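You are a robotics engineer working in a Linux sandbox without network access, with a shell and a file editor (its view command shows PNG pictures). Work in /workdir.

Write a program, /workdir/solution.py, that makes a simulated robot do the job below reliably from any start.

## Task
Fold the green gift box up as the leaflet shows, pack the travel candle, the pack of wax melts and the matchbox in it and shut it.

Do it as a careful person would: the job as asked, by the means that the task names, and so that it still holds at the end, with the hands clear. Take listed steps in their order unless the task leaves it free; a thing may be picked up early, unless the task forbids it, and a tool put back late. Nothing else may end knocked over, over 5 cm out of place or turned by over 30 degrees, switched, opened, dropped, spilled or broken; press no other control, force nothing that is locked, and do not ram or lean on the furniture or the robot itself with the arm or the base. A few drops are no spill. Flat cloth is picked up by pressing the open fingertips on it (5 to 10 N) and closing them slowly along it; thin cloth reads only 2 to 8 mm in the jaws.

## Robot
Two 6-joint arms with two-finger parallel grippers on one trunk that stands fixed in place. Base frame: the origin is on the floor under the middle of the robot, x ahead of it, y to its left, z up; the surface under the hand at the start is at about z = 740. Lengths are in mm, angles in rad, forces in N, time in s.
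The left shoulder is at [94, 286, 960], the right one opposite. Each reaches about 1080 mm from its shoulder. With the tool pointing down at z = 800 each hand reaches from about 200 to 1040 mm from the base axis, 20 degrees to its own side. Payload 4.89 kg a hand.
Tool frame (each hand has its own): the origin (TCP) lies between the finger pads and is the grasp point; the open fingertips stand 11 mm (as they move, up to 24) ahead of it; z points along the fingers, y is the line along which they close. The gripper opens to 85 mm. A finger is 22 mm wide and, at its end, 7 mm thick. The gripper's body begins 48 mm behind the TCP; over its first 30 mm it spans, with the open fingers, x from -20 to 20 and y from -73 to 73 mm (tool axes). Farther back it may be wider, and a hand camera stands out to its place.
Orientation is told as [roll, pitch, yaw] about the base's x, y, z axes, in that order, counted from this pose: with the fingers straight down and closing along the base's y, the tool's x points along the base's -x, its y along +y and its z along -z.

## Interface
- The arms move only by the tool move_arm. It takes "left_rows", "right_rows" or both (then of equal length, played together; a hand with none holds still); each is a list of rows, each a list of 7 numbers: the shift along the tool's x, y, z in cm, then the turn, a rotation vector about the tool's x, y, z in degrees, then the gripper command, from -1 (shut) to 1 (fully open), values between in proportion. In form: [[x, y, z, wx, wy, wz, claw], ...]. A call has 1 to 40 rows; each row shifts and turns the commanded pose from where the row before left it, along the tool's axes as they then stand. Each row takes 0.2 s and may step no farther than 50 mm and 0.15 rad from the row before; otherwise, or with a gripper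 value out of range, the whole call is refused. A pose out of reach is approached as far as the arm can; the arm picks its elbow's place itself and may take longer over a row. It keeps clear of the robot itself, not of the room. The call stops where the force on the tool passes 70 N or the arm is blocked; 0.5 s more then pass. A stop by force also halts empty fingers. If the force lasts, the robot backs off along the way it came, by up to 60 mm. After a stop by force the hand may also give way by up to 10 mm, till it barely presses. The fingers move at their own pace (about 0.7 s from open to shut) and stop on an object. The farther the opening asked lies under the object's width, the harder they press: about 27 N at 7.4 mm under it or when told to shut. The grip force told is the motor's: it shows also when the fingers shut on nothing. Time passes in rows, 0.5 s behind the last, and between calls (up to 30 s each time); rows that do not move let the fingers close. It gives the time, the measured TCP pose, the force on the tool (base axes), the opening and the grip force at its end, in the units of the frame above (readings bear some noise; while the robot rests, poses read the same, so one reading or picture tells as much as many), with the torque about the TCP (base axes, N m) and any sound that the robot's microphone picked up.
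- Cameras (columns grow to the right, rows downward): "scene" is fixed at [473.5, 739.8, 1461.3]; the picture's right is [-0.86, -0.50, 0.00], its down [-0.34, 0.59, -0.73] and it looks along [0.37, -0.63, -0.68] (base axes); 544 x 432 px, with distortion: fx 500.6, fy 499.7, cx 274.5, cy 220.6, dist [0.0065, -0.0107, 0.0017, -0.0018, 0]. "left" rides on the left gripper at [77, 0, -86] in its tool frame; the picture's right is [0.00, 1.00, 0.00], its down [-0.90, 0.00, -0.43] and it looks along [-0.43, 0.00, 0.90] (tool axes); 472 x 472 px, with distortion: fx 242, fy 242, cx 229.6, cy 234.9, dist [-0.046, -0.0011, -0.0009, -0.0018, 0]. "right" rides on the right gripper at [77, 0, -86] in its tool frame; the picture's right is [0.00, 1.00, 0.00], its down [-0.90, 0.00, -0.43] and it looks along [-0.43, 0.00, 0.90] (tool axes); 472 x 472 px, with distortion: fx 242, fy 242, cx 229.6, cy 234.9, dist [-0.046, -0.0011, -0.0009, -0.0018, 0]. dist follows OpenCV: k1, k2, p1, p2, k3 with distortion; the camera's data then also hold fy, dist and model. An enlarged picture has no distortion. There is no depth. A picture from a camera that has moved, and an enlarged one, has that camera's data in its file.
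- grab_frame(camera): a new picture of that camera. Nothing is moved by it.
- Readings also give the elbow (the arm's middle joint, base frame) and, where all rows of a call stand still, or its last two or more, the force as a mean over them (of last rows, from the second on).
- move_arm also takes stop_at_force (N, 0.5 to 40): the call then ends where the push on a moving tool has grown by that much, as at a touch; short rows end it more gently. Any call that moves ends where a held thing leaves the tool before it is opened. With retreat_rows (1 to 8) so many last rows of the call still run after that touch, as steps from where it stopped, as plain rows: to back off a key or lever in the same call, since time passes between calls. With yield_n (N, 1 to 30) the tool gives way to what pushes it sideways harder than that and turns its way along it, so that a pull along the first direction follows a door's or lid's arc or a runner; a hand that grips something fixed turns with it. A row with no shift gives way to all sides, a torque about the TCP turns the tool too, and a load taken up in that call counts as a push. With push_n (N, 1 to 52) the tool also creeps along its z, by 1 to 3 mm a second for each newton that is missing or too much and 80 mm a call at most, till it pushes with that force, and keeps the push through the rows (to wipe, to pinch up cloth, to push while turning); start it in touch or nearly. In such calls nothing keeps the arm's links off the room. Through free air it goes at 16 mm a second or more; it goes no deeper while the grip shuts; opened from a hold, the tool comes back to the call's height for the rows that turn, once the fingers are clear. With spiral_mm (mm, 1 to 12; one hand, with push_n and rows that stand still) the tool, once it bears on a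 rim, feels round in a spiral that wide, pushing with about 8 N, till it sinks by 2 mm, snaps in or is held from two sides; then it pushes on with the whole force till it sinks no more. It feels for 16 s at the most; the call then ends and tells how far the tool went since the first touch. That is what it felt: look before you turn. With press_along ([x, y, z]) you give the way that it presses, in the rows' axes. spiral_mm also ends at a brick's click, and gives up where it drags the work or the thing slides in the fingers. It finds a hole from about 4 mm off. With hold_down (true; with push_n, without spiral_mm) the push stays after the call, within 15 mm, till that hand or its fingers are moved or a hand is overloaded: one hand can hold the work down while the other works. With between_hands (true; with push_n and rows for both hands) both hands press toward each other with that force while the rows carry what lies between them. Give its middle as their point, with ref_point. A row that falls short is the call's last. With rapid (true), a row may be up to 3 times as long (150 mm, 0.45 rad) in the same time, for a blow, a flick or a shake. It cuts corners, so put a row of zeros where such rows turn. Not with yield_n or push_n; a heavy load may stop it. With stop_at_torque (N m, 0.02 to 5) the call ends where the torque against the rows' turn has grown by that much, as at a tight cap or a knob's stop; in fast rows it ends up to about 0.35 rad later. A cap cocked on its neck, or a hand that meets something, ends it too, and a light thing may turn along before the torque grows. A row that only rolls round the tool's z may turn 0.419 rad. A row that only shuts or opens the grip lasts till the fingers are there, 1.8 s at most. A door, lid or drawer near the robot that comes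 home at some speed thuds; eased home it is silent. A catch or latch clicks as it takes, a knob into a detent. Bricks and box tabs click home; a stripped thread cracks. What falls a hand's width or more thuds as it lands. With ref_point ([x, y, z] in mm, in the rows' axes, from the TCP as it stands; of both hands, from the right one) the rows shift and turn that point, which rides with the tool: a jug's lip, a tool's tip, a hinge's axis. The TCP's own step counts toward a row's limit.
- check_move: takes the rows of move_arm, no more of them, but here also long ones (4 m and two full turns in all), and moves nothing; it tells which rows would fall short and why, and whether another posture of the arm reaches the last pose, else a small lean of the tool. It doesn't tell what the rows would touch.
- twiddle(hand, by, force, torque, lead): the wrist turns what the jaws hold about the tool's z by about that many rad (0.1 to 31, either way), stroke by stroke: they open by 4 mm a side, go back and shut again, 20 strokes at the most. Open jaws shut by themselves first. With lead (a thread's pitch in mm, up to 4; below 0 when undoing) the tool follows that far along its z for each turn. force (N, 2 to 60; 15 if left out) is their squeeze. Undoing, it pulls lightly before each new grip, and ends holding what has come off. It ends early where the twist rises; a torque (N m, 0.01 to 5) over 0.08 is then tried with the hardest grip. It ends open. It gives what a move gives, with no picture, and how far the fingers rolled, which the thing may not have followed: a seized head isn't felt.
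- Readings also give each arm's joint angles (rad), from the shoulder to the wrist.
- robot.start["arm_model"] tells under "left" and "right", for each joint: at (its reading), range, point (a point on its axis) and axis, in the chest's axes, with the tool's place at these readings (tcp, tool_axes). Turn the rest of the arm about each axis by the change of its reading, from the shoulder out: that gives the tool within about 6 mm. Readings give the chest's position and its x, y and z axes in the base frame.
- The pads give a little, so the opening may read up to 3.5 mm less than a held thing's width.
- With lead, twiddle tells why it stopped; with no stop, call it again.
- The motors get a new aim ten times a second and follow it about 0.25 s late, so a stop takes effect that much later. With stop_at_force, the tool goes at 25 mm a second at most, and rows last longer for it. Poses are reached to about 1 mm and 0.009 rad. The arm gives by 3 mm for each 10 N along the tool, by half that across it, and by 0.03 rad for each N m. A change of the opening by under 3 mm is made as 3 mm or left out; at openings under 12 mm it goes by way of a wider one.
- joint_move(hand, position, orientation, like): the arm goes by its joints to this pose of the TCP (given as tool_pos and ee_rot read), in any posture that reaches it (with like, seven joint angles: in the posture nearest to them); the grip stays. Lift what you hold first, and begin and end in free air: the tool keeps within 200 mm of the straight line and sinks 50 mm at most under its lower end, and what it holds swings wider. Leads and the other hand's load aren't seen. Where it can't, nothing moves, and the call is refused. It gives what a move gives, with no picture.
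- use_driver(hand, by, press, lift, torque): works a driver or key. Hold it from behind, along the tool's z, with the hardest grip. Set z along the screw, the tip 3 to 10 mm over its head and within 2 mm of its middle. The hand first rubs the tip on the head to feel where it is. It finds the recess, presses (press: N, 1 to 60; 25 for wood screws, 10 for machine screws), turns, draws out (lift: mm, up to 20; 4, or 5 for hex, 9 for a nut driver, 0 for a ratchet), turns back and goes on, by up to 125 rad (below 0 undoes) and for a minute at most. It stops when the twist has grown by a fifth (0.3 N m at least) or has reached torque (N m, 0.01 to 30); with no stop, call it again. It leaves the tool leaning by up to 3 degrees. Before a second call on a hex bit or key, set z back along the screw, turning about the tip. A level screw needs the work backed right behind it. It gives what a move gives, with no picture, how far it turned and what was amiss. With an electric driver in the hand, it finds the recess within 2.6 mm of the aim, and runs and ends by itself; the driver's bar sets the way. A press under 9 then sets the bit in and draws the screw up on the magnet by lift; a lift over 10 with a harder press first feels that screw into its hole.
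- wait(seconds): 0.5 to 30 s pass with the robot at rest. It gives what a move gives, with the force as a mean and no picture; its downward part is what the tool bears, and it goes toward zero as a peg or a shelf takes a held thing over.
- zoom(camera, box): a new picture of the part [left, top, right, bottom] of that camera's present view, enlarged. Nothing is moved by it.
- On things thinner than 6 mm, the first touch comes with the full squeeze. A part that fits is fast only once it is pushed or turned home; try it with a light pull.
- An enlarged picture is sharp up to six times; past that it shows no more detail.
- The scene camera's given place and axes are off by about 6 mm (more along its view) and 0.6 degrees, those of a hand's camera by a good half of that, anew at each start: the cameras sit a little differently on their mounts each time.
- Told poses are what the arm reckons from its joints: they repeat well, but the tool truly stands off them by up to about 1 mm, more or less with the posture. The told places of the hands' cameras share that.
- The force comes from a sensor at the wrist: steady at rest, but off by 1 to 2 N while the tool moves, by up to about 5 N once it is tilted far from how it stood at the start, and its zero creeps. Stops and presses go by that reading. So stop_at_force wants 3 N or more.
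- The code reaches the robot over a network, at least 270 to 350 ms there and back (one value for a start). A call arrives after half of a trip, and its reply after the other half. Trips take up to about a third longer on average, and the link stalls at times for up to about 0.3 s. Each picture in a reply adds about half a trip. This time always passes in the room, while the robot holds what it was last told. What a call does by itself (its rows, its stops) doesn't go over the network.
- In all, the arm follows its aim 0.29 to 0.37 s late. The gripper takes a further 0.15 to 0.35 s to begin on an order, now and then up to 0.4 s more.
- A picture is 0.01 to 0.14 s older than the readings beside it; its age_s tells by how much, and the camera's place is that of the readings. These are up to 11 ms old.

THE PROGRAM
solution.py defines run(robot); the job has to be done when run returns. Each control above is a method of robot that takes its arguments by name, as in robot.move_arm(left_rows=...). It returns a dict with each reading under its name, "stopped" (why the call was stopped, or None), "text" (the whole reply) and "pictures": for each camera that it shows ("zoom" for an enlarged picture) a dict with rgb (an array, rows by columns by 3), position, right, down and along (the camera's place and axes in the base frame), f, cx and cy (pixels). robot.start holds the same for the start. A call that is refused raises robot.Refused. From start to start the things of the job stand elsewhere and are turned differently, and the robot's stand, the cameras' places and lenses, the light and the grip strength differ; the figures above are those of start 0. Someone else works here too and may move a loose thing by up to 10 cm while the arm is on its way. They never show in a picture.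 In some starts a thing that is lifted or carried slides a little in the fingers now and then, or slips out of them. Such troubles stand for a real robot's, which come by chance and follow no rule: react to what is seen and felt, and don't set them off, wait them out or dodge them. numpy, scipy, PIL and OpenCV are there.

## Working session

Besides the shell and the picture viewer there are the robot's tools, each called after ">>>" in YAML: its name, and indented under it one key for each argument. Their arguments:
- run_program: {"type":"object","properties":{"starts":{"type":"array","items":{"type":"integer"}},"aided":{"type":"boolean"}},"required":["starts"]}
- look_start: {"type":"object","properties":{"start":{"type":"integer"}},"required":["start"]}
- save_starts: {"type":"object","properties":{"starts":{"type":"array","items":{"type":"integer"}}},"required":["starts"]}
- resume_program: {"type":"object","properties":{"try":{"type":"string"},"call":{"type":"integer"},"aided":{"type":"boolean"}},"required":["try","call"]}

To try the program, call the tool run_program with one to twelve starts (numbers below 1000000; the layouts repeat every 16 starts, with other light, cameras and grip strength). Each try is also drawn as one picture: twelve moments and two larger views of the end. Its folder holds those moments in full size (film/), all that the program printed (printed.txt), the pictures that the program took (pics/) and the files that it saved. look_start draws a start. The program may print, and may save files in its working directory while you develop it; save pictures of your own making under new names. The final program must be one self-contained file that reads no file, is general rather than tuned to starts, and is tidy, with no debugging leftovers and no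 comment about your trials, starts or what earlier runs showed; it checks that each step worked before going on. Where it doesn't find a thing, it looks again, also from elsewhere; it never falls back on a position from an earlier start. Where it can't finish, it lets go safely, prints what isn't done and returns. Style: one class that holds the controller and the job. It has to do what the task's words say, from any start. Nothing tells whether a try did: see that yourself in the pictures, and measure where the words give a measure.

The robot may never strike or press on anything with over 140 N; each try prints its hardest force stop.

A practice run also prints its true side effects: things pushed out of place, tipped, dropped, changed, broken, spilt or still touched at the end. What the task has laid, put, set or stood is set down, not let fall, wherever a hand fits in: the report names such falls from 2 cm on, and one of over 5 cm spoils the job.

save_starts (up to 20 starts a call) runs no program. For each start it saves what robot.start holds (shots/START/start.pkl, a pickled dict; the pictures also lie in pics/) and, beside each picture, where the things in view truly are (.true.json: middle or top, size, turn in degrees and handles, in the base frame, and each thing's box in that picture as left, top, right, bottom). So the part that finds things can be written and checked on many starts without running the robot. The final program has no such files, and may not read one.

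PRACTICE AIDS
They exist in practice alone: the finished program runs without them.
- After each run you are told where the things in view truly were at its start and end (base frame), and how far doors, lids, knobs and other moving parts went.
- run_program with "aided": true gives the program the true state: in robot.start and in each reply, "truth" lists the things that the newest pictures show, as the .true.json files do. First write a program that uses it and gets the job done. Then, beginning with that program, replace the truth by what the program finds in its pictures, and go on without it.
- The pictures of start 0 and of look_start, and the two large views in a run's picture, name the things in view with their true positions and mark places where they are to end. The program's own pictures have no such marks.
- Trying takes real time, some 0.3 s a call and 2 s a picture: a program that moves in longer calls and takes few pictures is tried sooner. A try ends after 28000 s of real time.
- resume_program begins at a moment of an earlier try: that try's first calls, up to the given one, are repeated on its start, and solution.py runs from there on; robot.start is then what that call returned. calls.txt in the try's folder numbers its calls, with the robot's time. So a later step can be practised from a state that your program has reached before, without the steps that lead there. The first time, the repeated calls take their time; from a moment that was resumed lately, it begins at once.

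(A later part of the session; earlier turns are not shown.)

```bash
cd /workdir && cp job.py solution.py && wc -l parts/*.py && cat parts/c_move.py
```

```text
   334 parts/a_head.py
   262 parts/b_paths.py
   240 parts/c_move.py
   342 parts/d_see.py
    74 parts/e_plan.py
   288 parts/f_things.py
   367 parts/g_fold.py
    38 parts/z_run.py
  1945 total


class GiftBoxJob:
    """A step that fails for good raises RuntimeError."""

    def __init__(self, robot):
        self.robot = robot
        self.now = robot.start
        self.aim = {hand: self.pose(hand) for hand in HANDS}
        self.jaw = {hand: min(85.0, self.now[hand + "_opening"]) for hand in HANDS}
        self.busy, self.yielding = set(), set()
        self.load = dict.fromkeys(HANDS)
        self.clicks = 0
        self.mount = {camera: np.eye(4) for camera in ("scene", *HANDS)}
        self.calibrated = False
        self.first_pictures = robot.start["pictures"]
        self.on_hand = {hand: within(self.pose(hand), camera_pose(self.first_pictures[hand])) for hand in HANDS}
        # Until the table is seen, all that lies ahead at its height counts as solid.
        self.table, self.ends, self.clutter = flat(300, 0, -90, TABLE_Z), vec(-700, 700), None
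        self.box, self.angles = None, {}
        self.things, self.packed, self.snags = {}, [], 0
        self.places, self.holder, self.closer, self.swing = {}, None, None, None

    # ------------------------------------------------------------------ moving

    def pose(self, hand):
        axes = Rotation.from_euler("xyz", self.now[hand + "_ee_rot"]).as_matrix() @ TOOL_DOWN
        return rigid(self.now[hand + "_tool_pos"], axes)

    def joints(self, hand):
        return np.delete(self.now[hand + "_joint angles"], 2)

    def arm(self, hand):
        return place_arm(hand, self.joints(hand), self.jaw[hand])[1]

    def go(self, hand, *path, step=30.0, twist=0.12, **options):
        """Moves through poses or (pose, opening) pairs; None stands still for a row.
        Returns whether the end was reached without a touch or the loss of the load."""
        goals, pose, opening = [], self.aim[hand], self.jaw[hand]
        for entry in path:
            goal, width = entry if isinstance(entry, tuple) else (entry, opening)
            goal = pose if goal is None else goal
            need = max(gap(pose, goal) / step, np.linalg.norm(turn_between(pose, goal)) / twist)
            count = max(1, int(np.ceil(need - 1e-6)))
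            goals += [(blend(pose, goal, k / count), opening + (width - opening) * k / count) for k in range(1, count + 1)]
            pose, opening = goal, width
        if hand not in self.yielding:
            self.make_way(OTHER[hand], swept(hand, [pose for pose, _ in goals[::-2]]))
        for first in range(0, len(goals), 40):
            stopped, row = self.send(hand, goals[first:first + 40], options)
            if not stopped:
                continue
            rest = goals[first + row - 1:]
            if "left the tool" in stopped and self.load[hand]:
                print(f"The {self.load[hand]} has slipped from the {hand} hand.")
                return False
            if "left the tool" in stopped:
                # Card that only slides off the pads stops the move, too.
                return self.go(hand, *rest, step=step * 1.05, twist=twist * 1.05, **options)
            if "stop_at_force" in options:
                return False
            # A jolt, as of tabs that snap home, is over at once; so the hand feels its way on.
            if "force" in stopped and not options and self.go(hand, *rest, step=step * 1.05, twist=twist * 1.05, stop_at_force=15):
                return True
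            raise RuntimeError(f"the {hand} hand was {stopped}")
        return True

    def send(self, hand, goals, options):
        """Plays up to 40 rows and keeps track of the commanded pose. Returns why and in which row it stopped."""
        poses = [self.aim[hand]] + [pose for pose, _ in goals]
        rows = [[*map(float, within(a, b)[:3, 3] / 10), *map(float, np.degrees(turn_between(a, b))),
                 float(np.clip(opening / 42.5 - 1, -1, 1))] for a, (b, opening) in zip(poses, goals)]
        self.take_reply(self.robot.move_arm(**{hand + "_rows": rows}, **options))
        stopped, at, row = self.now["stopped"], self.pose(hand), len(goals)
        self.aim[hand] = poses[-1]
        if stopped:
            named = re.search(r"row (\d+)", stopped)
            row = min(int(named.group(1)), row) if named else 1
            a, line = poses[row - 1], poses[row][:3, 3] - poses[row - 1][:3, 3]
            on_line = "row's line" in stopped and line @ line > 0.01
            self.aim[hand] = shifted(a, line * ((at - a)[:3, 3] @ line) / (line @ line)) if on_line else at
        elif hand + " hand out of reach" in self.now["text"]:
            self.aim[hand] = at
        elif "push_n" in options:
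            self.aim[hand] = rigid(at[:3, 3] - 5 * UP, poses[-1][:3, :3])
        self.jaw[hand] = goals[row - 1][1]
        return stopped, row

    def take_reply(self, reply):
        self.now = reply
        self.clicks += sum(sounds.count("click") for sounds in re.findall(r"heard:(.*)", reply["text"]))

    def settle(self, hand):
        """In free air, the commanded pose is the measured one."""
        at = self.pose(hand)
        self.aim[hand] = blend(self.aim[hand], at, 1.0 if gap(at, self.aim[hand]) > 1.6 else 0.3)

    def set_jaw(self, hand, opening):
        self.go(hand, (None, opening), None, None)

    def withdraw(self, hand, by=55.0, up=0.0, opening=None):
        if opening is not None:
            self.set_jaw(hand, opening)
        self.go(hand, shifted(backed(self.aim[hand], by), up * UP))
        self.settle(hand)
        self.busy.discard(hand)

    def press(self, hand, newtons, *path, **options):
        """Presses down on what lies under the fingertips, along a path if one is given."""
        down = self.aim[hand][:3, :3].T @ -UP
        return self.go(hand, *(path or [None] * 5), push_n=newtons, press_along=down.tolist(), **options)

    def wait(self, seconds):
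        self.take_reply(self.robot.wait(seconds=seconds))

    def room(self, balls, near=()):
        """For each posture, the arm's least distance to the furniture, the robot's beam and the points `near`."""
        radius, index = balls[..., 3], np.arange(balls.shape[1])
        x, y, z = np.moveaxis(carry(np.linalg.inv(self.table), balls[..., :3]), -1, 0)
        inside = np.minimum(x - self.ends[0], self.ends[1] - x)
        apart = [np.linalg.norm(np.maximum(0, [-inside, -y, z]), axis=0) + 25 * (radius < 20),
                 np.linalg.norm(np.maximum(0, np.dstack([x - self.ends[0], y, z]) - COUNTER), axis=2),
                 np.where(index >= FIRST_WRIST_BALL, np.hypot(*np.maximum(0, [balls[..., 0] - 175, balls[..., 2] - 798])), np.inf),
                 np.where(index >= FIRST_HAND_BALL, inside + 60, np.inf)]
        if self.clutter is not None:
            apart.append(np.hypot(self.clutter.query(np.dstack([x, y]))[0], np.maximum(0, z - 290)))
        if len(near):
            apart.append(cKDTree(near).query(balls[..., :3], distance_upper_bound=200)[0] - 25 * (index < FIRST_HAND_BALL))
        return (np.min(apart, axis=0) - radius).min(1)

    def loose_points(self, without=None, card=None):
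        """Points on the things that lie about and on the card, which is where it is now unless its points are given."""
        if card is None:
            card = np.zeros((0, 3)) if self.box is None else carry(self.box, card_points(self.angles))
        return np.vstack([card] + [carry(pose, top_points(name)) for name, pose in self.things.items() if name != without])

    def route(self, hand, goal, opening, beside, margin=22):
        """Postures that lead to the goal clear of everything, `beside` being the other arm; or None."""
        def ways_out(pose):
            inward = unit(ARM_BASE * (1, -SIDE[hand], 0) - pose[:3, 3] * (1, 1, 0))
            poses = [shifted(backed(pose, back), up * UP + pull * inward) for back, up, pull in (
                (0, 0, 0), (60, 0, 0), (0, 60, 0), (0, 140, 0), (0, 230, 0), (60, 100, 0), (0, 70, 70), (0, 170, 130))]
            if self.load[hand]:
                poses += [shifted(pose, frame[:3, :3] @ (aside, 0, up)) for aside in (-280, -180, 180, 280)
                          for frame, up in ((self.table, 20), (self.table, 55), (self.box, 55))]
            joints = solve_arm(hand, poses)
            return joints[~np.isnan(joints[:, 0])]

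        def postures(corners):
            return np.vstack([corners[:1]] + [np.linspace(a, b, int(abs(b - a) @ LEVERS / 25) + 2)[1:]
                                              for a, b in zip(corners, corners[1:])])

        def effort(corners):
            travelled = (abs(np.diff(corners, axis=0)) @ LEVERS).sum()
            if not self.load[hand]:
                return travelled
            # A load is carried low and over the table.
            _, depth, height = carry(np.linalg.inv(self.table), place_arm(hand, postures(corners)[::3])[0][:, :3, 3]).T
            return travelled + 6 * height.max() + 30 * max(0, 55 - depth.min())

        def is_clear(joints):
            poses, balls = place_arm(hand, joints, max(opening, self.jaw[hand]))
            if self.load[hand]:
                balls = np.hstack([balls, np.c_[poses[:, :3] @ (0, 0, 24, 1), np.full(len(poses), 38)][:, None]])
            room = self.room(balls, near)
            gone = np.r_[0, np.cumsum(np.linalg.norm(np.diff(balls[:, FIRST_HAND_BALL:, :3], axis=0), axis=2).max(1))]

            def enough(room):
                return (room > np.minimum(margin, np.minimum(room[0] + gone / 5, room[-1] + (gone[-1] - gone) / 5)) - 4).all()
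            return enough(room) and (beside is None or enough(room_between(balls, beside)))

        start, end, near = self.joints(hand), solve_arm(hand, goal)[0], self.loose_points(self.load[hand])
        pairs = list(itertools.product([start, *ways_out(self.aim[hand])[1:]], ways_out(goal)))
        random = np.random.default_rng(0)
        detours = [(a, (a + b) / 2 + random.normal(0, 0.35, 6) * (1, 1, 1, 1, 0.6, 0.3), b)
                   for a, b in (pairs[k] for k in random.integers(len(pairs), size=250))]
        for choices in (pairs, [way for way in detours if ((way[1] > JOINT_LOW) & (way[1] < JOINT_HIGH)).all()]):
            for corners in sorted((np.array([start, *via, end]) for via in choices), key=effort):
                if is_clear(postures(corners)):
                    return [postures(leg) for leg in zip(corners, corners[1:]) if abs(leg[1] - leg[0]).max() > 0.01]
        return None

    def travel(self, hand, goal, opening=None, then=()):
        """Goes to a pose by a clear way. An idle other arm first makes way for this and for the poses `then`."""
        opening = self.jaw[hand] if opening is None else opening
        other, ahead = OTHER[hand], solve_arm(hand, poses_of([goal, *then]))
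        if np.isnan(ahead).any():
            raise RuntimeError(f"the {hand} hand cannot reach its work")
        if hand not in self.busy:
            self.settle(hand)
        if other not in self.busy:
            legs = self.route(hand, goal, opening, None) or []
            self.make_way(other, place_arm(hand, np.vstack([ahead] + [leg[::3] for leg in legs]))[1])
        if room_between(place_arm(hand, ahead[0], opening)[1], self.arm(other))[0] < -15:
            raise RuntimeError(f"the {other} arm is in the way")
        legs = self.route(hand, goal, opening, self.arm(other))
        if legs is None and len(then):
            legs = self.route(hand, goal, opening, self.arm(other), 8)
        if legs is None:
            raise RuntimeError(f"the {hand} hand has no clear way")
        return self.follow(hand, legs, goal, opening)

    def follow(self, hand, legs, goal, opening):
        path, step = [], 30 if self.load[hand] else 45
        for leg in legs:
            poses = place_arm(hand, leg)[0]
            rows = np.cumsum([0] + [max(gap(a, b) / step, np.linalg.norm(turn_between(a, b)) / 0.13)
                                    for a, b in zip(poses, poses[1:])])
            marks = np.interp(np.linspace(0, rows[-1], int(rows[-1] * 1.05) + 2)[1:], rows, np.arange(len(leg)))
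            path += [*place_arm(hand, leg[0] + np.outer(marks / (len(leg) - 1), leg[-1] - leg[0]))[0], None]
        path = path[:-2] + [goal, goal]
        path = path[:len(path) // 2] + [(pose, opening) for pose in path[len(path) // 2:]]
        arrived = self.go(hand, *path, step=step, twist=0.13)
        if arrived and gap(self.pose(hand), goal) > 12:
            raise RuntimeError(f"the {hand} hand did not arrive")
        self.settle(hand)
        if arrived and gap(self.aim[hand], goal) > 1.5:
            return self.go(hand, goal)
        return arrived

    def make_way(self, hand, balls):
        """Moves an idle arm out of the way of the other arm's coming postures."""
        if hand in self.busy or not len(balls) or room_between(self.arm(hand), balls)[0] > 15:
            return
        spots = itertools.product(np.arange(self.ends[0] + 180, self.ends[1], 70), (-220, -140, -60, 40, 160, 280), (200, 300, 420))
        joints = solve_arm(hand, [tool(spot, -UP, ARM_BASE * (1, -SIDE[hand], 1) - spot) for spot in carry(self.table, list(spots))])
        joints = joints[joints[:, 2] > 0.5]
        rests, arms = place_arm(hand, joints)
        near, beside = self.loose_points(), self.arm(OTHER[hand])
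        for margin in (70, 25):
            roomy = (k for k in np.argsort(abs(joints - self.joints(hand)) @ LEVERS) if min(
                room_between(arms[[k]], balls), room_between(arms[[k]], beside), self.room(arms[[k]], near) + 30) > margin)
            for k in itertools.islice(roomy, 0, 24, 3):
                legs = self.route(hand, rests[k], self.jaw[hand], beside)
                if legs is not None:
                    self.yielding.add(hand)
                    self.follow(hand, legs, rests[k], self.jaw[hand])
                    self.yielding.clear()
                    return
```

```bash
cd /workdir && cat parts/a_head.py parts/b_paths.py
```

```text
"""Folds a roll-end gift box from its flat blank, packs three things in it and shuts it."""
import itertools
import re

import cv2
import numpy as np
from scipy.optimize import least_squares
from scipy.spatial import cKDTree
from scipy.spatial.transform import Rotation

HANDS = ("left", "right")
SIDE = {"left": -1, "right": 1}
OTHER = {"left": "right", "right": "left"}
TOOL_DOWN = np.diag([-1.0, 1.0, -1.0])
X, Y, UP = np.eye(3)
TABLE_Z = 740.0
# The upper corner of the kitchen counter, with some margin, from the near left corner of the table's top.
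COUNTER = np.array([177.0, -328.0, 185.0])

# The left arm; the right one is its mirror image.
ARM_BASE, UPPER_ARM, FOREARM, NECK, HAND = np.array([60.0, 420.0, 960.0]), 425.0, 392.0, 100.0, 242.0
SHOULDER_INSET, FOREARM_INSET, WRIST_INSET = 138.0, 7.0, 134.0
JOINT_LOW, JOINT_HIGH = np.array([[-2.9, -1.6, 0.14, -1.1, 0.3, -3.0], [2.9, 1.9, 2.79, 4.7, 2.84, 3.0]])
LEVERS = np.array([850.0, 850.0, 600.0, 300.0, 270.0, 100.0])
HAND_CAMERA = np.array([77.0, 0.0, -86.0])
# Where the parts begin in the row of balls that encloses an arm.
FIRST_WRIST_BALL, FIRST_HAND_BALL, FIRST_GRIPPER_BALL, FIRST_FINGER_BALL = 17, 24, 30, 38

# The things in packing order: length, width, height, where each is set down and how far it is then pushed aside.
CANDLE, MELTS, MATCHBOX = "travel candle", "pack of wax melts", "matchbox"
THINGS = {
    CANDLE: dict(size=(56, 56, 26), place=(18, 12), push=(29, 7), bite=11, offset=0),
    MELTS: dict(size=(72, 40, 18), place=(-26, 4), push=(-24, 0), bite=11, offset=0),
    MATCHBOX: dict(size=(56, 36, 17), place=(-2, -16), push=None, bite=9, offset=4),
}
# The diameter of the white label on the candle's lid.
LABEL = 47.0

# The box, in its own frame: origin under the middle of its floor, x to the right, y towards the lid.
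CARD = 1.5
HALF_X, HALF_Y = 90.7, 53.6
EAR_X, WING_X, RIM = 88.4, 82.5, 4.7
LID_Y, TUCK_Y, BALANCE_Y = 113.6, 218.1, 57.0
OVERHANG, KNEE = 28.0, 32.0
STAGES = ("edge", "tipping", "ears", "first wall", "second wall", "packing", "closing")
# What a place costs the plan if it leaves an arm next to no room.
TIGHT = 15
OPEN_BOX = {"front": 90, "back": 90, **{f"{hand} {panel}": 90 for hand in HANDS
                                        for panel in ("outer", "rim", "inner", "front ear", "back ear")}}


def both_halves(half):
    return half + [(-x, y) for x, y in reversed(half)]


def strip(x0, y0, x1, y1):
    return [(x0, -y0), (x1, -y1), (x1, y1), (x0, y0)]


def blank_panels():
    """For each panel of the flat blank: the panel it hangs on, a point on its crease, the way it points, its outline."""
    ear = [(EAR_X, 56.5), (133, 56.5), (137, 60), (137, 97.5), (113.5, 111.5), (EAR_X, 112.5)]
    wing = [(WING_X, 114.5), (95, 118), (105, 123.5), (122, 141), (135.5, 159), (135.5, 195), (WING_X, 214)]
    tuck = [(78.5, TUCK_Y), (78.5, 252), (76, 262), (68, 270.5), (57, 273.5)]
    panels = {
        "floor": (None, (0, 0), (0, 1), both_halves([(HALF_X, -HALF_Y), (HALF_X, HALF_Y)])),
        "front": ("floor", (0, -HALF_Y), (0, -1), both_halves([(EAR_X, -HALF_Y), (EAR_X, -113), (10, -113), (7, -105)])),
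        "back": ("floor", (0, HALF_Y), (0, 1), both_halves([(EAR_X, HALF_Y), (EAR_X, LID_Y)])),
        "lid": ("back", (0, LID_Y), (0, 1), both_halves([(83.5, LID_Y), (83.5, TUCK_Y)])),
        "tuck": ("lid", (0, TUCK_Y), (0, 1), both_halves(tuck)),
    }
    for hand, side in SIDE.items():
        for name, parent, crease, outline in [
                ("front ear", "front", EAR_X, [(x, -y) for x, y in ear]), ("back ear", "back", EAR_X, ear),
                ("outer", "floor", HALF_X, strip(HALF_X, 54.5, 150.8, 54.5)),
                ("rim", hand + " outer", 150.8, strip(150.8, 54.5, 155.5, 52)),
                ("inner", hand + " rim", 155.5, strip(155.5, 51.5, 215, 48.5)), ("wing", "lid", WING_X, wing)]:
            panels[f"{hand} {name}"] = parent, (side * crease, 0), (side, 0), [(side * x, y) for x, y in outline]
    return panels


PANELS = blank_panels()


def vec(*values):
    return np.array(values, float)


def unit(v):
    return np.asarray(v, float) / np.linalg.norm(v, axis=-1, keepdims=True)


def dot(a, b):
    return np.sum(a * b, axis=-1)


def sin(degrees):
    return np.sin(np.radians(degrees))


def cos(degrees):
    return np.cos(np.radians(degrees))


def wrap(degrees):
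    return (degrees + 180) % 360 - 180


def turn(axis, degrees):
    return cv2.Rodrigues(unit(axis) * np.radians(degrees))[0]


def rigid(position=(0, 0, 0), axes=np.eye(3)):
    pose = np.eye(4)
    pose[:3, :3], pose[:3, 3] = axes, position
    return pose


def flat(x, y, heading=0.0, z=0.0):
    return rigid((x, y, z), turn(UP, heading))


def hinge(point, axis, degrees):
    """The motion that turns space about a line."""
    axes = turn(axis, degrees)
    return rigid(np.asarray(point, float) - axes @ point, axes)


def carry(pose, points):
    return np.asarray(points, float) @ pose[:3, :3].T + pose[:3, 3]


def within(frame, pose):
    """A pose as seen from a frame."""
    return np.linalg.solve(frame, pose)


def shifted(pose, by):
    return rigid(by) @ pose


def backed(pose, by):
    return pose @ rigid((0, 0, -by))


def heading_of(pose):
    return np.degrees(np.arctan2(pose[1, 0], pose[0, 0]))


def gap(a, b):
    return np.linalg.norm(a[:3, 3] - b[:3, 3])


def turn_between(a, b):
    return Rotation.from_matrix(a[:3, :3].T @ b[:3, :3]).as_rotvec()


def blend(a, b, share):
    return rigid(a[:3, 3] + share * (b[:3, 3] - a[:3, 3]), a[:3, :3] @ cv2.Rodrigues(share * turn_between(a, b))[0])


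def tip_ahead(opening):
    """How far the fingertips stand ahead of the tool's origin."""
    return np.interp(opening, [0, 20, 40, 60, 85], [24, 24, 22.2, 18.6, 11])


def tool(tip, along, camera, opening=0.0, finger=None):
    """The tool pose that points along `along`, camera to the side of `camera`, with `tip` between the
    fingertips or, given `finger`, at the inner edge of the fingertip that lies on that side."""
    z = unit(along)
    x = unit(np.asarray(camera, float) - z * (z @ camera))
    y = np.cross(z, x)
    origin = np.asarray(tip, float) - tip_ahead(opening) * z
    if finger is not None:
        origin = origin - np.sign(y @ finger) * y * opening / 2
    return rigid(origin, np.column_stack([x, y, z]))


def touching(panel, spot, along, camera):
    """The pose of a shut hand whose fingertips touch the outer face of a panel at `spot` (as on the flat blank)."""
    pose = tool((0, 0, 0), along, camera)
    corners = carry(pose, [(x * sx, y * sy, z) for sx in (-1, 1) for sy in (-1, 1)
                           for x, y, z in ((11, 0, 24), (11, 5.8, 24), (7, 13, 17.5))])
    inward = panel[:3, 2]
    depth = corners @ inward
    weights = np.exp((depth - depth.max()) / 2.5)
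    contact = weights @ corners / weights.sum()
    contact += inward * (depth.max() - contact @ inward)
    return shifted(pose, carry(panel, (*spot, 0)) - contact)


def folded(name, angles):
    """Where a panel of the flat blank goes when the creases stand at `angles`."""
    parent, crease, (dx, dy), _ = PANELS[name]
    if parent is None:
        return np.eye(4)
    return folded(parent, angles) @ hinge((*crease, CARD / 2), (dy, -dx, 0), angles.get(name, 0.0))


def outline_of(name):
    return np.array([(x, y, CARD / 2) for x, y in PANELS[name][3]])


def edge_points(name, spacing):
    """Points along a panel's outline, and the outline's direction at each."""
    points, ways, corners = [], [], outline_of(name)
    for a, b in zip(corners, np.roll(corners, -1, 0)):
        count = max(1, round(np.linalg.norm(b - a) / spacing))
        points += [a + (b - a) * (k + 0.5) / count for k in range(count)]
        ways += [unit(b - a)] * count
    return np.array(points), np.array(ways)


def face_points(name):
    """Points all over a panel."""
    edge = edge_points(name, 12)[0]
    return np.vstack([edge.mean(0) + share * (edge - edge.mean(0)) for share in (1.0, 0.7, 0.35)])


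EDGES = {name: edge_points(name, 5) for name in PANELS}
FACES = {name: face_points(name) for name in PANELS}


def card_points(angles):
    return np.vstack([carry(folded(name, angles), points) for name, points in FACES.items()])


def top_points(name):
    """Points all over a thing's top, in the frame of its middle."""
    points = grid(np.linspace(-0.5, 0.5, 11), np.linspace(-0.5, 0.5, 11), 0.5).reshape(-1, 3)
    if name == CANDLE:
        points[:, :2] *= 0.5 / np.maximum(0.5, np.hypot(*points[:, :2].T))[:, None]
    return points * THINGS[name]["size"]


def solve_arm(hand, poses):
    """The elbow-up joint angles for tool poses; a row of NaN for a pose out of reach."""
    poses = np.reshape(poses, (-1, 4, 4)) * vec(1, -SIDE[hand], 1, 1)[:, None]
    x, z = poses[:, :3, 0], poses[:, :3, 2]
    wrist = poses[:, :3, 3] - HAND * z - ARM_BASE
    with np.errstate(invalid="ignore"):
        bearing = np.arctan2(wrist[:, 1], wrist[:, 0]) + np.arcsin(WRIST_INSET / np.hypot(wrist[:, 0], wrist[:, 1]))
        out = np.outer(np.cos(bearing), X) + np.outer(np.sin(bearing), Y)
        across = np.cross(UP, out)
        neck = unit(np.cross(z, across))
        far, high = dot(wrist - NECK * neck, out), (wrist - NECK * neck)[:, 2]
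        elbow = np.arccos((far ** 2 + high ** 2 - UPPER_ARM ** 2 - FOREARM ** 2) / (2 * UPPER_ARM * FOREARM))
        shoulder = np.arctan2(far, high) - np.arctan2(FOREARM * np.sin(elbow), UPPER_ARM + FOREARM * np.cos(elbow))
        joints = np.column_stack([-bearing, shoulder, elbow, shoulder + elbow + np.arctan2(neck[:, 2], dot(neck, out)),
                                  np.arccos(-dot(z, across)), np.arctan2(dot(np.cross(neck, x), z), -dot(neck, x))])
    joints[~((joints > JOINT_LOW) & (joints < JOINT_HIGH)).all(1)] = np.nan
    return joints


def place_arm(hand, joints, opening=85.0):
    """The tool poses at these joint angles, and for each the balls (x, y, z, radius) that enclose the arm."""
    bearing, shoulder, elbow, pitch, tilt, roll = np.reshape(joints, (-1, 6)).T[:, :, None]
    out = np.cos(bearing) * X - np.sin(bearing) * Y
    across = np.cross(UP, out)
    start = ARM_BASE - SHOULDER_INSET * across
    bend = start + UPPER_ARM * (np.sin(shoulder) * out + np.cos(shoulder) * UP)
    inner_bend = bend + (SHOULDER_INSET - FOREARM_INSET) * across
    end = inner_bend + FOREARM * (np.sin(shoulder + elbow) * out + np.cos(shoulder + elbow) * UP)
    nape = end - (WRIST_INSET - FOREARM_INSET) * across
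    neck = np.cos(pitch - shoulder - elbow) * out + np.sin(pitch - shoulder - elbow) * UP
    z = np.sin(tilt) * np.cross(across, neck) - np.cos(tilt) * across
    x = np.sin(roll) * np.cross(z, neck) - np.cos(roll) * neck
    y, tcp = np.cross(z, x), nape + NECK * neck + HAND * z
    links = [(start, bend, 62, 6), (bend - 20 * across, inner_bend, 62, 3), (inner_bend, end, 48, 8),
             (end + 15 * across, nape, 45, 4), (nape - 20 * neck, nape + NECK * neck, 45, 3),
             (tcp - 275 * z, tcp - 100 * z, 43, 6), (tcp - 35 * x - 102 * z, tcp + 78 * x - 100 * z, 24, 4),
             (tcp - 50 * y - 66 * z, tcp + 50 * y - 66 * z, 25, 4)]
    for way in (-1, 1):
        tip = tcp + way * (opening / 2 + 3) * y + (tip_ahead(opening) - 10) * z
        links.append((tip, tip + way * 7 * y - 42 * z, 13, 3))
    mirror = vec(1, -SIDE[hand], 1)
    balls = np.concatenate([np.dstack([np.linspace(a, b, count, axis=1) * mirror, np.full((len(a), count), radius)])
                            for a, b, radius, count in links], axis=1)
    poses = np.tile(np.eye(4), (len(tcp), 1, 1))
    poses[:, :3] = np.stack([x * mirror, np.cross(z * mirror, x * mirror), z * mirror, tcp * mirror], axis=2)
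    return poses, balls


def swept(hand, poses):
    """The balls that enclose the arm at any of these tool poses."""
    balls = place_arm(hand, solve_arm(hand, poses))[1].reshape(-1, 4)
    return balls[~np.isnan(balls[:, 0])]


def as_balls(points, radius):
    return np.c_[points, np.full(len(points), radius)]


def room_between(balls, others):
    """For each posture of an arm, the least distance to any of the other balls."""
    others = np.reshape(others, (-1, 4))
    apart = np.linalg.norm(balls[:, :, None, :3] - others[:, :3], axis=3) - balls[:, :, None, 3] - others[:, 3]
    return apart.min(axis=(1, 2))


def reachable(hand, poses):
    return not np.isnan(solve_arm(hand, poses)).any()


def camera_pose(picture):
    return rigid(picture["position"], np.column_stack([picture[axis] for axis in ("right", "down", "along")]))


def is_card(colour):
    return (colour[..., 0] < -0.17) & (colour[..., 1] < -0.08)


def is_wood(colour):
    red, blue, value = np.moveaxis(colour, -1, 0)
    return (red > 0) & (red < 0.6) & (blue < -0.25) & (value > 30) & (red - blue > np.interp(value, [80, 180], [0.6, 0.42]))


def is_thing(name, colour, shade):
    """The melts are purple, the matchbox is red, and the candle tin has a white label on top. In the shade all is
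    darker and warmer."""
    red, blue, value = np.moveaxis(colour, -1, 0)
    if name == MELTS:
        return (red > 0.08) & (blue > 0.18 - shade) & (value > 40 - 50 * shade)
    if name == MATCHBOX:
        return (red > 0.58 + shade / 2) & (blue > -0.5 - shade) & (red + blue > 0.3) & (value > 50 - 80 * shade)
    return (red > -0.09) & (red < 0.17 + shade) & (blue > -0.27 - shade) & (blue < 0.11) & (value > 105 - 250 * shade)


def grid(xs, ys, z=0.0):
    return np.dstack([*np.meshgrid(xs, ys), np.full((len(ys), len(xs)), z)])


def disc(radius):
    return cv2.getStructuringElement(cv2.MORPH_ELLIPSE, (2 * round(radius) + 1,) * 2)


# Hand poses in the box's frame.

def table_pin(hand, panel):
    """Shut fingertips just over the floor or the tuck flap of the flat card, the hand leaning to its own side."""
    x, y, lean = {"floor": (55, 22, -0.2), "tuck": (62, 255, 0.3)}[panel]
    return tool((SIDE[hand] * x, y, 7), (-0.8 * SIDE[hand], -lean, -1), -Y)


def front_grip(hand, angle=90.0, tipped=0.0):
    """The hand holds the front wall at `angle`, with the floor `tipped` about its back crease."""
    side = SIDE[hand]
    grip = tool((35 * side, -HALF_Y - 23, CARD / 2), (-side * sin(25), cos(25), 0), side * X)
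    return hinge((0, HALF_Y, CARD / 2), -X, tipped) @ folded("front", {"front": angle}) @ grip


def tipping_path(hand):
    """The floor is tipped over until the back crease is folded far enough to stay up."""
    return [shifted(front_grip(hand, 50 - 68 * tipped / 140, tipped), (1 + sin(tipped)) * UP) for tipped in range(0, 141, 10)]


def leaning_path(hand):
    """The fingertips lean the back wall and the lid away from the box's floor."""
    side = SIDE[hand]
    return [tool(carry(folded("lid", {"back": angle}), (side * 60, LID_Y + 35, 7)), (-0.8 * side, 0.6, -1), -Y)
            for angle in (88, 66, 44)]


def ear_path(hand, wall):
    """The fingertips sweep an ear round to 160 degrees, from where it springs back to a right angle."""
    side, way = SIDE[hand], {"front": -1, "back": 1}[wall]
    name, path = f"{hand} {wall} ear", []
    for angle in range(-35, 161, 15):
        if wall == "back":
            # The hand turns its narrow side to the lid's wing, which swings forward with the back wall.
            stand, lean = 60, np.interp(angle, [0, 80, 130, 160], [0.1, -0.65, -0.65, -0.55])
            out, roll = np.interp(angle, [70, 130], [1.15, 0.8]), np.interp(angle, [15, 120], [0, 85])
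        else:
            stand, lean, out, roll = 90, np.interp(angle, [0, 160], [0.2, -0.1]), 0.45, 0
        panel = folded(name, {wall: stand, name: angle})
        pose = touching(panel, (side * (EAR_X + 36), way * (HALF_Y + 26)), (-side * out, -way * lean, -1),
                        (side * cos(roll), -sin(roll), 0))
        path.append(shifted(pose, UP * max(0.0, 17 - carry(pose, (0, 0, 24))[2])))
    return [shifted(path[0], (side * 50, 0, 40) if wall == "back" else 70 * UP)] + path


def ear_grip(hand, angle):
    """The hand holds the back wall at `angle` by its ear."""
    side, name = SIDE[hand], hand + " back ear"
    grip = tool((side * (EAR_X + 22), HALF_Y + 26, CARD / 2), (-side * sin(34), -cos(34), 0), side * X)
    return folded(name, {"back": angle, name: 90}) @ grip


def tilting_motions(towards, swing):
    """The box is tilted over the crease of a side wall, which then stands off the table. A hand that would run out
    of reach swings the box round meanwhile."""
    side = SIDE[towards]
    return [flat(0, 0, -side * swing * share, 1) @ hinge((side * HALF_X, 0, 0), side * Y, 55 * share)
            for share in np.linspace(0, 1, 6)]


def side_wall_path(hand):
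    """The fingertips go under the side wall and push it upright. They slide down it only once it is steep, or its
    edge would catch under the finger's knuckle."""
    side, path = SIDE[hand], []
    for outer, curl, spot in [(12, 0, 262), (12, 0, 200), (30, 2, 200), (48, 4, 200), (64, 8, 197), (76, 8, 184), (83, 3, 162),
                              (88, 0, 142), (91, 0, 134)]:
        angles = {hand + " outer": outer, hand + " rim": curl, hand + " inner": curl}
        panel = folded(hand + (" inner" if spot > 155 else " outer"), angles)
        path.append(touching(panel, (side * spot, 0), (-side * sin(48), 0, -cos(48)), -Y))
    path[0][2, 3] = path[1][2, 3] = path[1][2, 3] + 3
    return path


def rolling_path(hand):
    """Poses and openings: one finger rolls the inner wall over while the other backs the outer wall."""
    side, path = SIDE[hand], []
    for outer, curl in [(42, 0), (56, 2), (70, 12), (82, 22), (88, 30)] + [(90, c) for c in (38, 45, 52, 59, 66, 72)]:
        angles = {hand + " outer": outer, hand + " rim": curl, hand + " inner": curl}
        tip = carry(folded(hand + " inner", angles), (side * np.interp(curl, [45, 60], [199, 204]), -4, 0))
        tilt = np.interp(curl, [45, 72], [48, 0])
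        opening = max((HALF_X + CARD / 2 - side * tip[0]) / cos(tilt), 58 if curl < 45 else 0)
        path.append((tool(tip, (-side * sin(tilt), 0, -cos(tilt)), -Y, opening, UP - side * X), opening))
    return path


def pinching_path(hand):
    """The jaws bring the inner wall against the outer one. Pushed higher up, it would jam on the floor."""
    side = SIDE[hand]
    return [(tool((side * (HALF_X + CARD / 2), -4, height), -UP, -Y, opening, side * X), opening)
            for opening, height in ((29, 14.5), (24, 11.5), (20, 10), (16, 10), (12, 10.5), (6, 11.5))]


def wall_grip(hand, height=26.0):
    """The hand holds a finished side wall."""
    return tool((SIDE[hand] * (HALF_X - RIM / 2), -12, height), (0, sin(22), -cos(22)), -Y)


def rim_press(hand):
    """The fingertips rest on a side wall's rim, over the inner wall."""
    side = SIDE[hand]
    return tool((side * (HALF_X - 3.2), -16, 62.5), (0, sin(8), -cos(8)), side * X)


def rim_hold(hand):
    """The fingertips rest on a side wall's outer edge and lean out, which leaves the lid room to pass."""
    side = SIDE[hand]
    return tool((side * (HALF_X + 6.2), -12, 59.2), (-side * sin(25), 0, -cos(25)), side * X)


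def thing_grip(name, heading=0.0, lean=10.0):
    """Pose and opening of a hand that holds a thing, in the frame of the thing's middle. As they are left out,
    `heading` and `lean` give the grip for packing."""
    thing = THINGS[name]
    length, width, height = thing["size"]
    across = length if heading % 180 else width
    tip = (thing["offset"] * (across == width), 0, max(height - thing["bite"], 3 + 11 * abs(sin(lean))) - height / 2)
    return flat(0, 0, heading) @ tool(tip, (-sin(lean), 0, -cos(lean)), X, across), across


def thing_grips(name, leans, step):
    return [thing_grip(name, heading, lean) for lean in leans for heading in range(0, 360, 30 if name == CANDLE else step)]


def moving_grips(name):
    return thing_grips(name, (0, 12, -15, 25, -28, -40), 90)


def packing_grips(name):
    return thing_grips(name, (10,), 180)


def packing_path(name, place):
    """The thing comes in over the front wall, under the lid's overhang, and down to its place."""
    x, y, z = place
    pose = flat(x, y, -90, CARD + THINGS[name]["size"][2] / 2) @ thing_grip(name)[0]
    return [shifted(pose, by) for by in ((0, -35 - y, 90), (0, -max(0, y), 62), (0, 0, z + 8), (0, 0, z))]


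def pushing_path(name):
    """One open finger pushes the thing aside, while the hand tilts to keep the other clear of the wall."""
    thing = THINGS[name]
    (x, y), (dx, dy), (_, width, height) = thing["place"], thing["push"], thing["size"]
    side, lean = np.sign(dx), turn(X, 10)
    return [tool((x - side * (width / 2 + 3.5 * (tilt == 0)) + dx * share, y + dy * share,
                  CARD + height - thing["bite"] + 2 * share),
                 lean @ (side * sin(tilt) * X - cos(tilt) * UP), lean @ -Y, width + 7, -side * X)
            for share, tilt in ((0, 0), (0, 9), (0.25, 16), (0.5, 22), (0.75, 27), (1, 31))]


def nudging_path(spot, height, shift):
    """Shut fingertips come in over the front wall, go down to a spot in the box and slide along."""
    x, y = spot
    tips = (x, -35, 105), (x, min(0, y), 75), (x, y, height), (x + shift[0], y + shift[1], height)
    return [tool(tip, (0, sin(10), -cos(10)), -Y) for tip in tips]


def packing_paths():
    return [np.array(packing_path(name, (*thing["place"], 0)) + (pushing_path(name) if thing["push"] else []))
            for name, thing in THINGS.items()]


def wing_path(hand):
    """The fingertips sweep a wing of the upright lid round, from where it springs back to a right angle."""
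    side, name, path = SIDE[hand], hand + " wing", []
    for angle in range(-28, 153, 15):
        lean = np.interp(angle, [0, 60, 120], [0.4, -0.1, -0.7])
        path.append(touching(folded(name, {"back": 87, name: angle}), (side * (WING_X + 42), LID_Y + 48),
                             (-side * 1.2, -lean, -1), side * X))
    return [shifted(path[0], (side * 50, 0, 30))] + path


def tuck_fork(hand, lid, tuck):
    """The jaws straddle the tuck flap. Towards the end they reach its crease, where they push the lid back."""
    spot = (SIDE[hand] * 45, TUCK_Y + np.interp(tuck, [0, 90], [20, 7]), CARD / 2)
    slope = max(27, 93 - lid - tuck)
    return tool(carry(folded("tuck", {"back": 87, "lid": lid, "tuck": tuck}), spot), (0, cos(slope), -sin(slope)), SIDE[hand] * X)


def tuck_path(hand, lid=0.0, tuck=0.0):
    """The jaws fold the tuck flap to a right angle, and bend the lid back meanwhile."""
    return [tuck_fork(hand, *angles) for angles in np.linspace((lid, tuck), (-24, 90), 8)]


def curling_path(hand, lid=0.0, tuck=55.0):
    """The front finger bears on the tuck flap, curls it against the lid's spring, and leads it down behind the front
    wall, while the rear finger takes the lid along."""
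    path = []
    for lid, tuck, lean in ((lid, tuck, 5), (max(lid, 18), tuck + 4, 8), (max(lid, 30), 68, 10), (max(lid, 36), 80, 14),
                            (max(lid, 39), 95, 17), (41, 110, 15), (43, 120, 8), (51, 120, 16), (59, 120, 24), (66, 118, 32)):
        tip = carry(folded("tuck", {"back": 90, "lid": lid, "tuck": tuck}), (SIDE[hand] * 30, TUCK_Y + 30, 0))
        path.append(tool(tip, (0, sin(lean), -cos(lean)), SIDE[hand] * X, KNEE, -Y))
    return [shifted(path[0], 30 * UP)] + path


def lid_path(hand):
    """The hand turns about its rear finger, so that the front one lifts off the tuck flap, and pushes the lid down."""
    path = []
    for lid, lean in ((67, 20), (68, 5), (69, -10), (70, -20), (78, -20), (86, -16)):
        tip = carry(folded("lid", {"back": 90, "lid": lid}), (SIDE[hand] * 30, TUCK_Y - 24, 0))
        path.append(tool(tip, (0, sin(lean), -cos(lean)), SIDE[hand] * X, KNEE, Y))
    return path


def poses_of(path):
    return np.array([step[0] if isinstance(step, tuple) else step for step in path])


def moved(frame, path):
    return [(frame @ step[0], step[1]) if isinstance(step, tuple) else frame @ step for step in path]


# What the two hands do at the same time, stage by stage, for choosing where the box is to lie.

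def edge_stage(holder):
    grip, pin = front_grip(holder, 30), table_pin(OTHER[holder], "floor")
    return [{holder: [backed(grip, 45), grip, front_grip(holder, 50)], OTHER[holder]: [shifted(pin, 30 * UP), pin]}]


def tipping_stage(holder):
    pin = table_pin(OTHER[holder], "tuck")
    return [{holder: tipping_path(holder), OTHER[holder]: [shifted(pin, 30 * UP), pin]}]


def ear_stage(holder):
    scenes = [{holder: [front_grip(holder, 10, 80)]},
              {holder: [front_grip(holder), front_grip(holder, 142)], OTHER[holder]: leaning_path(OTHER[holder])},
              {hand: [front_grip(hand), backed(front_grip(hand), 55)] for hand in HANDS}]
    return scenes + [{OTHER[hand]: [front_grip(OTHER[hand])], hand: ear_path(hand, "back") + ear_path(hand, "front")}
                     for hand in HANDS]


def first_wall_stage(hand, swing):
    other = OTHER[hand]
    return [{other: [motion @ front_grip(other) for motion in tilting_motions(hand, swing)]},
            {other: [front_grip(other)], hand: side_wall_path(hand)},
            {other: [backed(ear_grip(other, 62), 50), ear_grip(other, 62), ear_grip(other, 89)]},
            {other: [ear_grip(other, 89)], hand: rolling_path(hand) + [backed(wall_grip(hand), 55)]}]


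def second_wall_stage(hand):
    other = OTHER[hand]
    return [{other: [motion @ wall_grip(other) for motion in tilting_motions(hand, 0)]},
            {other: [wall_grip(other)], hand: side_wall_path(hand) + rolling_path(hand)}]


def packing_stage(closer):
    holder = OTHER[closer]
    return [{closer: [backed(wall_grip(closer), 60), wall_grip(closer)], holder: wing_path(holder)},
            {holder: [wall_grip(holder)]}, *({closer: path} for path in packing_paths()),
            *({hand: [shifted(rim_press(hand), 30 * UP)]} for hand in HANDS)]


def closing_stage(closer):
    holder = OTHER[closer]
    return [{holder: [backed(wall_grip(holder), 60), wall_grip(holder)],
             closer: wing_path(closer) + tuck_path(closer) + [backed(tuck_fork(closer, *angles), 50) for angles in ((0, 0), (8, 52))]},
            {holder: [shifted(rim_hold(holder), 40 * UP), rim_hold(holder)],
             closer: curling_path(closer) + lid_path(closer)}, {closer: [wall_grip(closer)]}]
```

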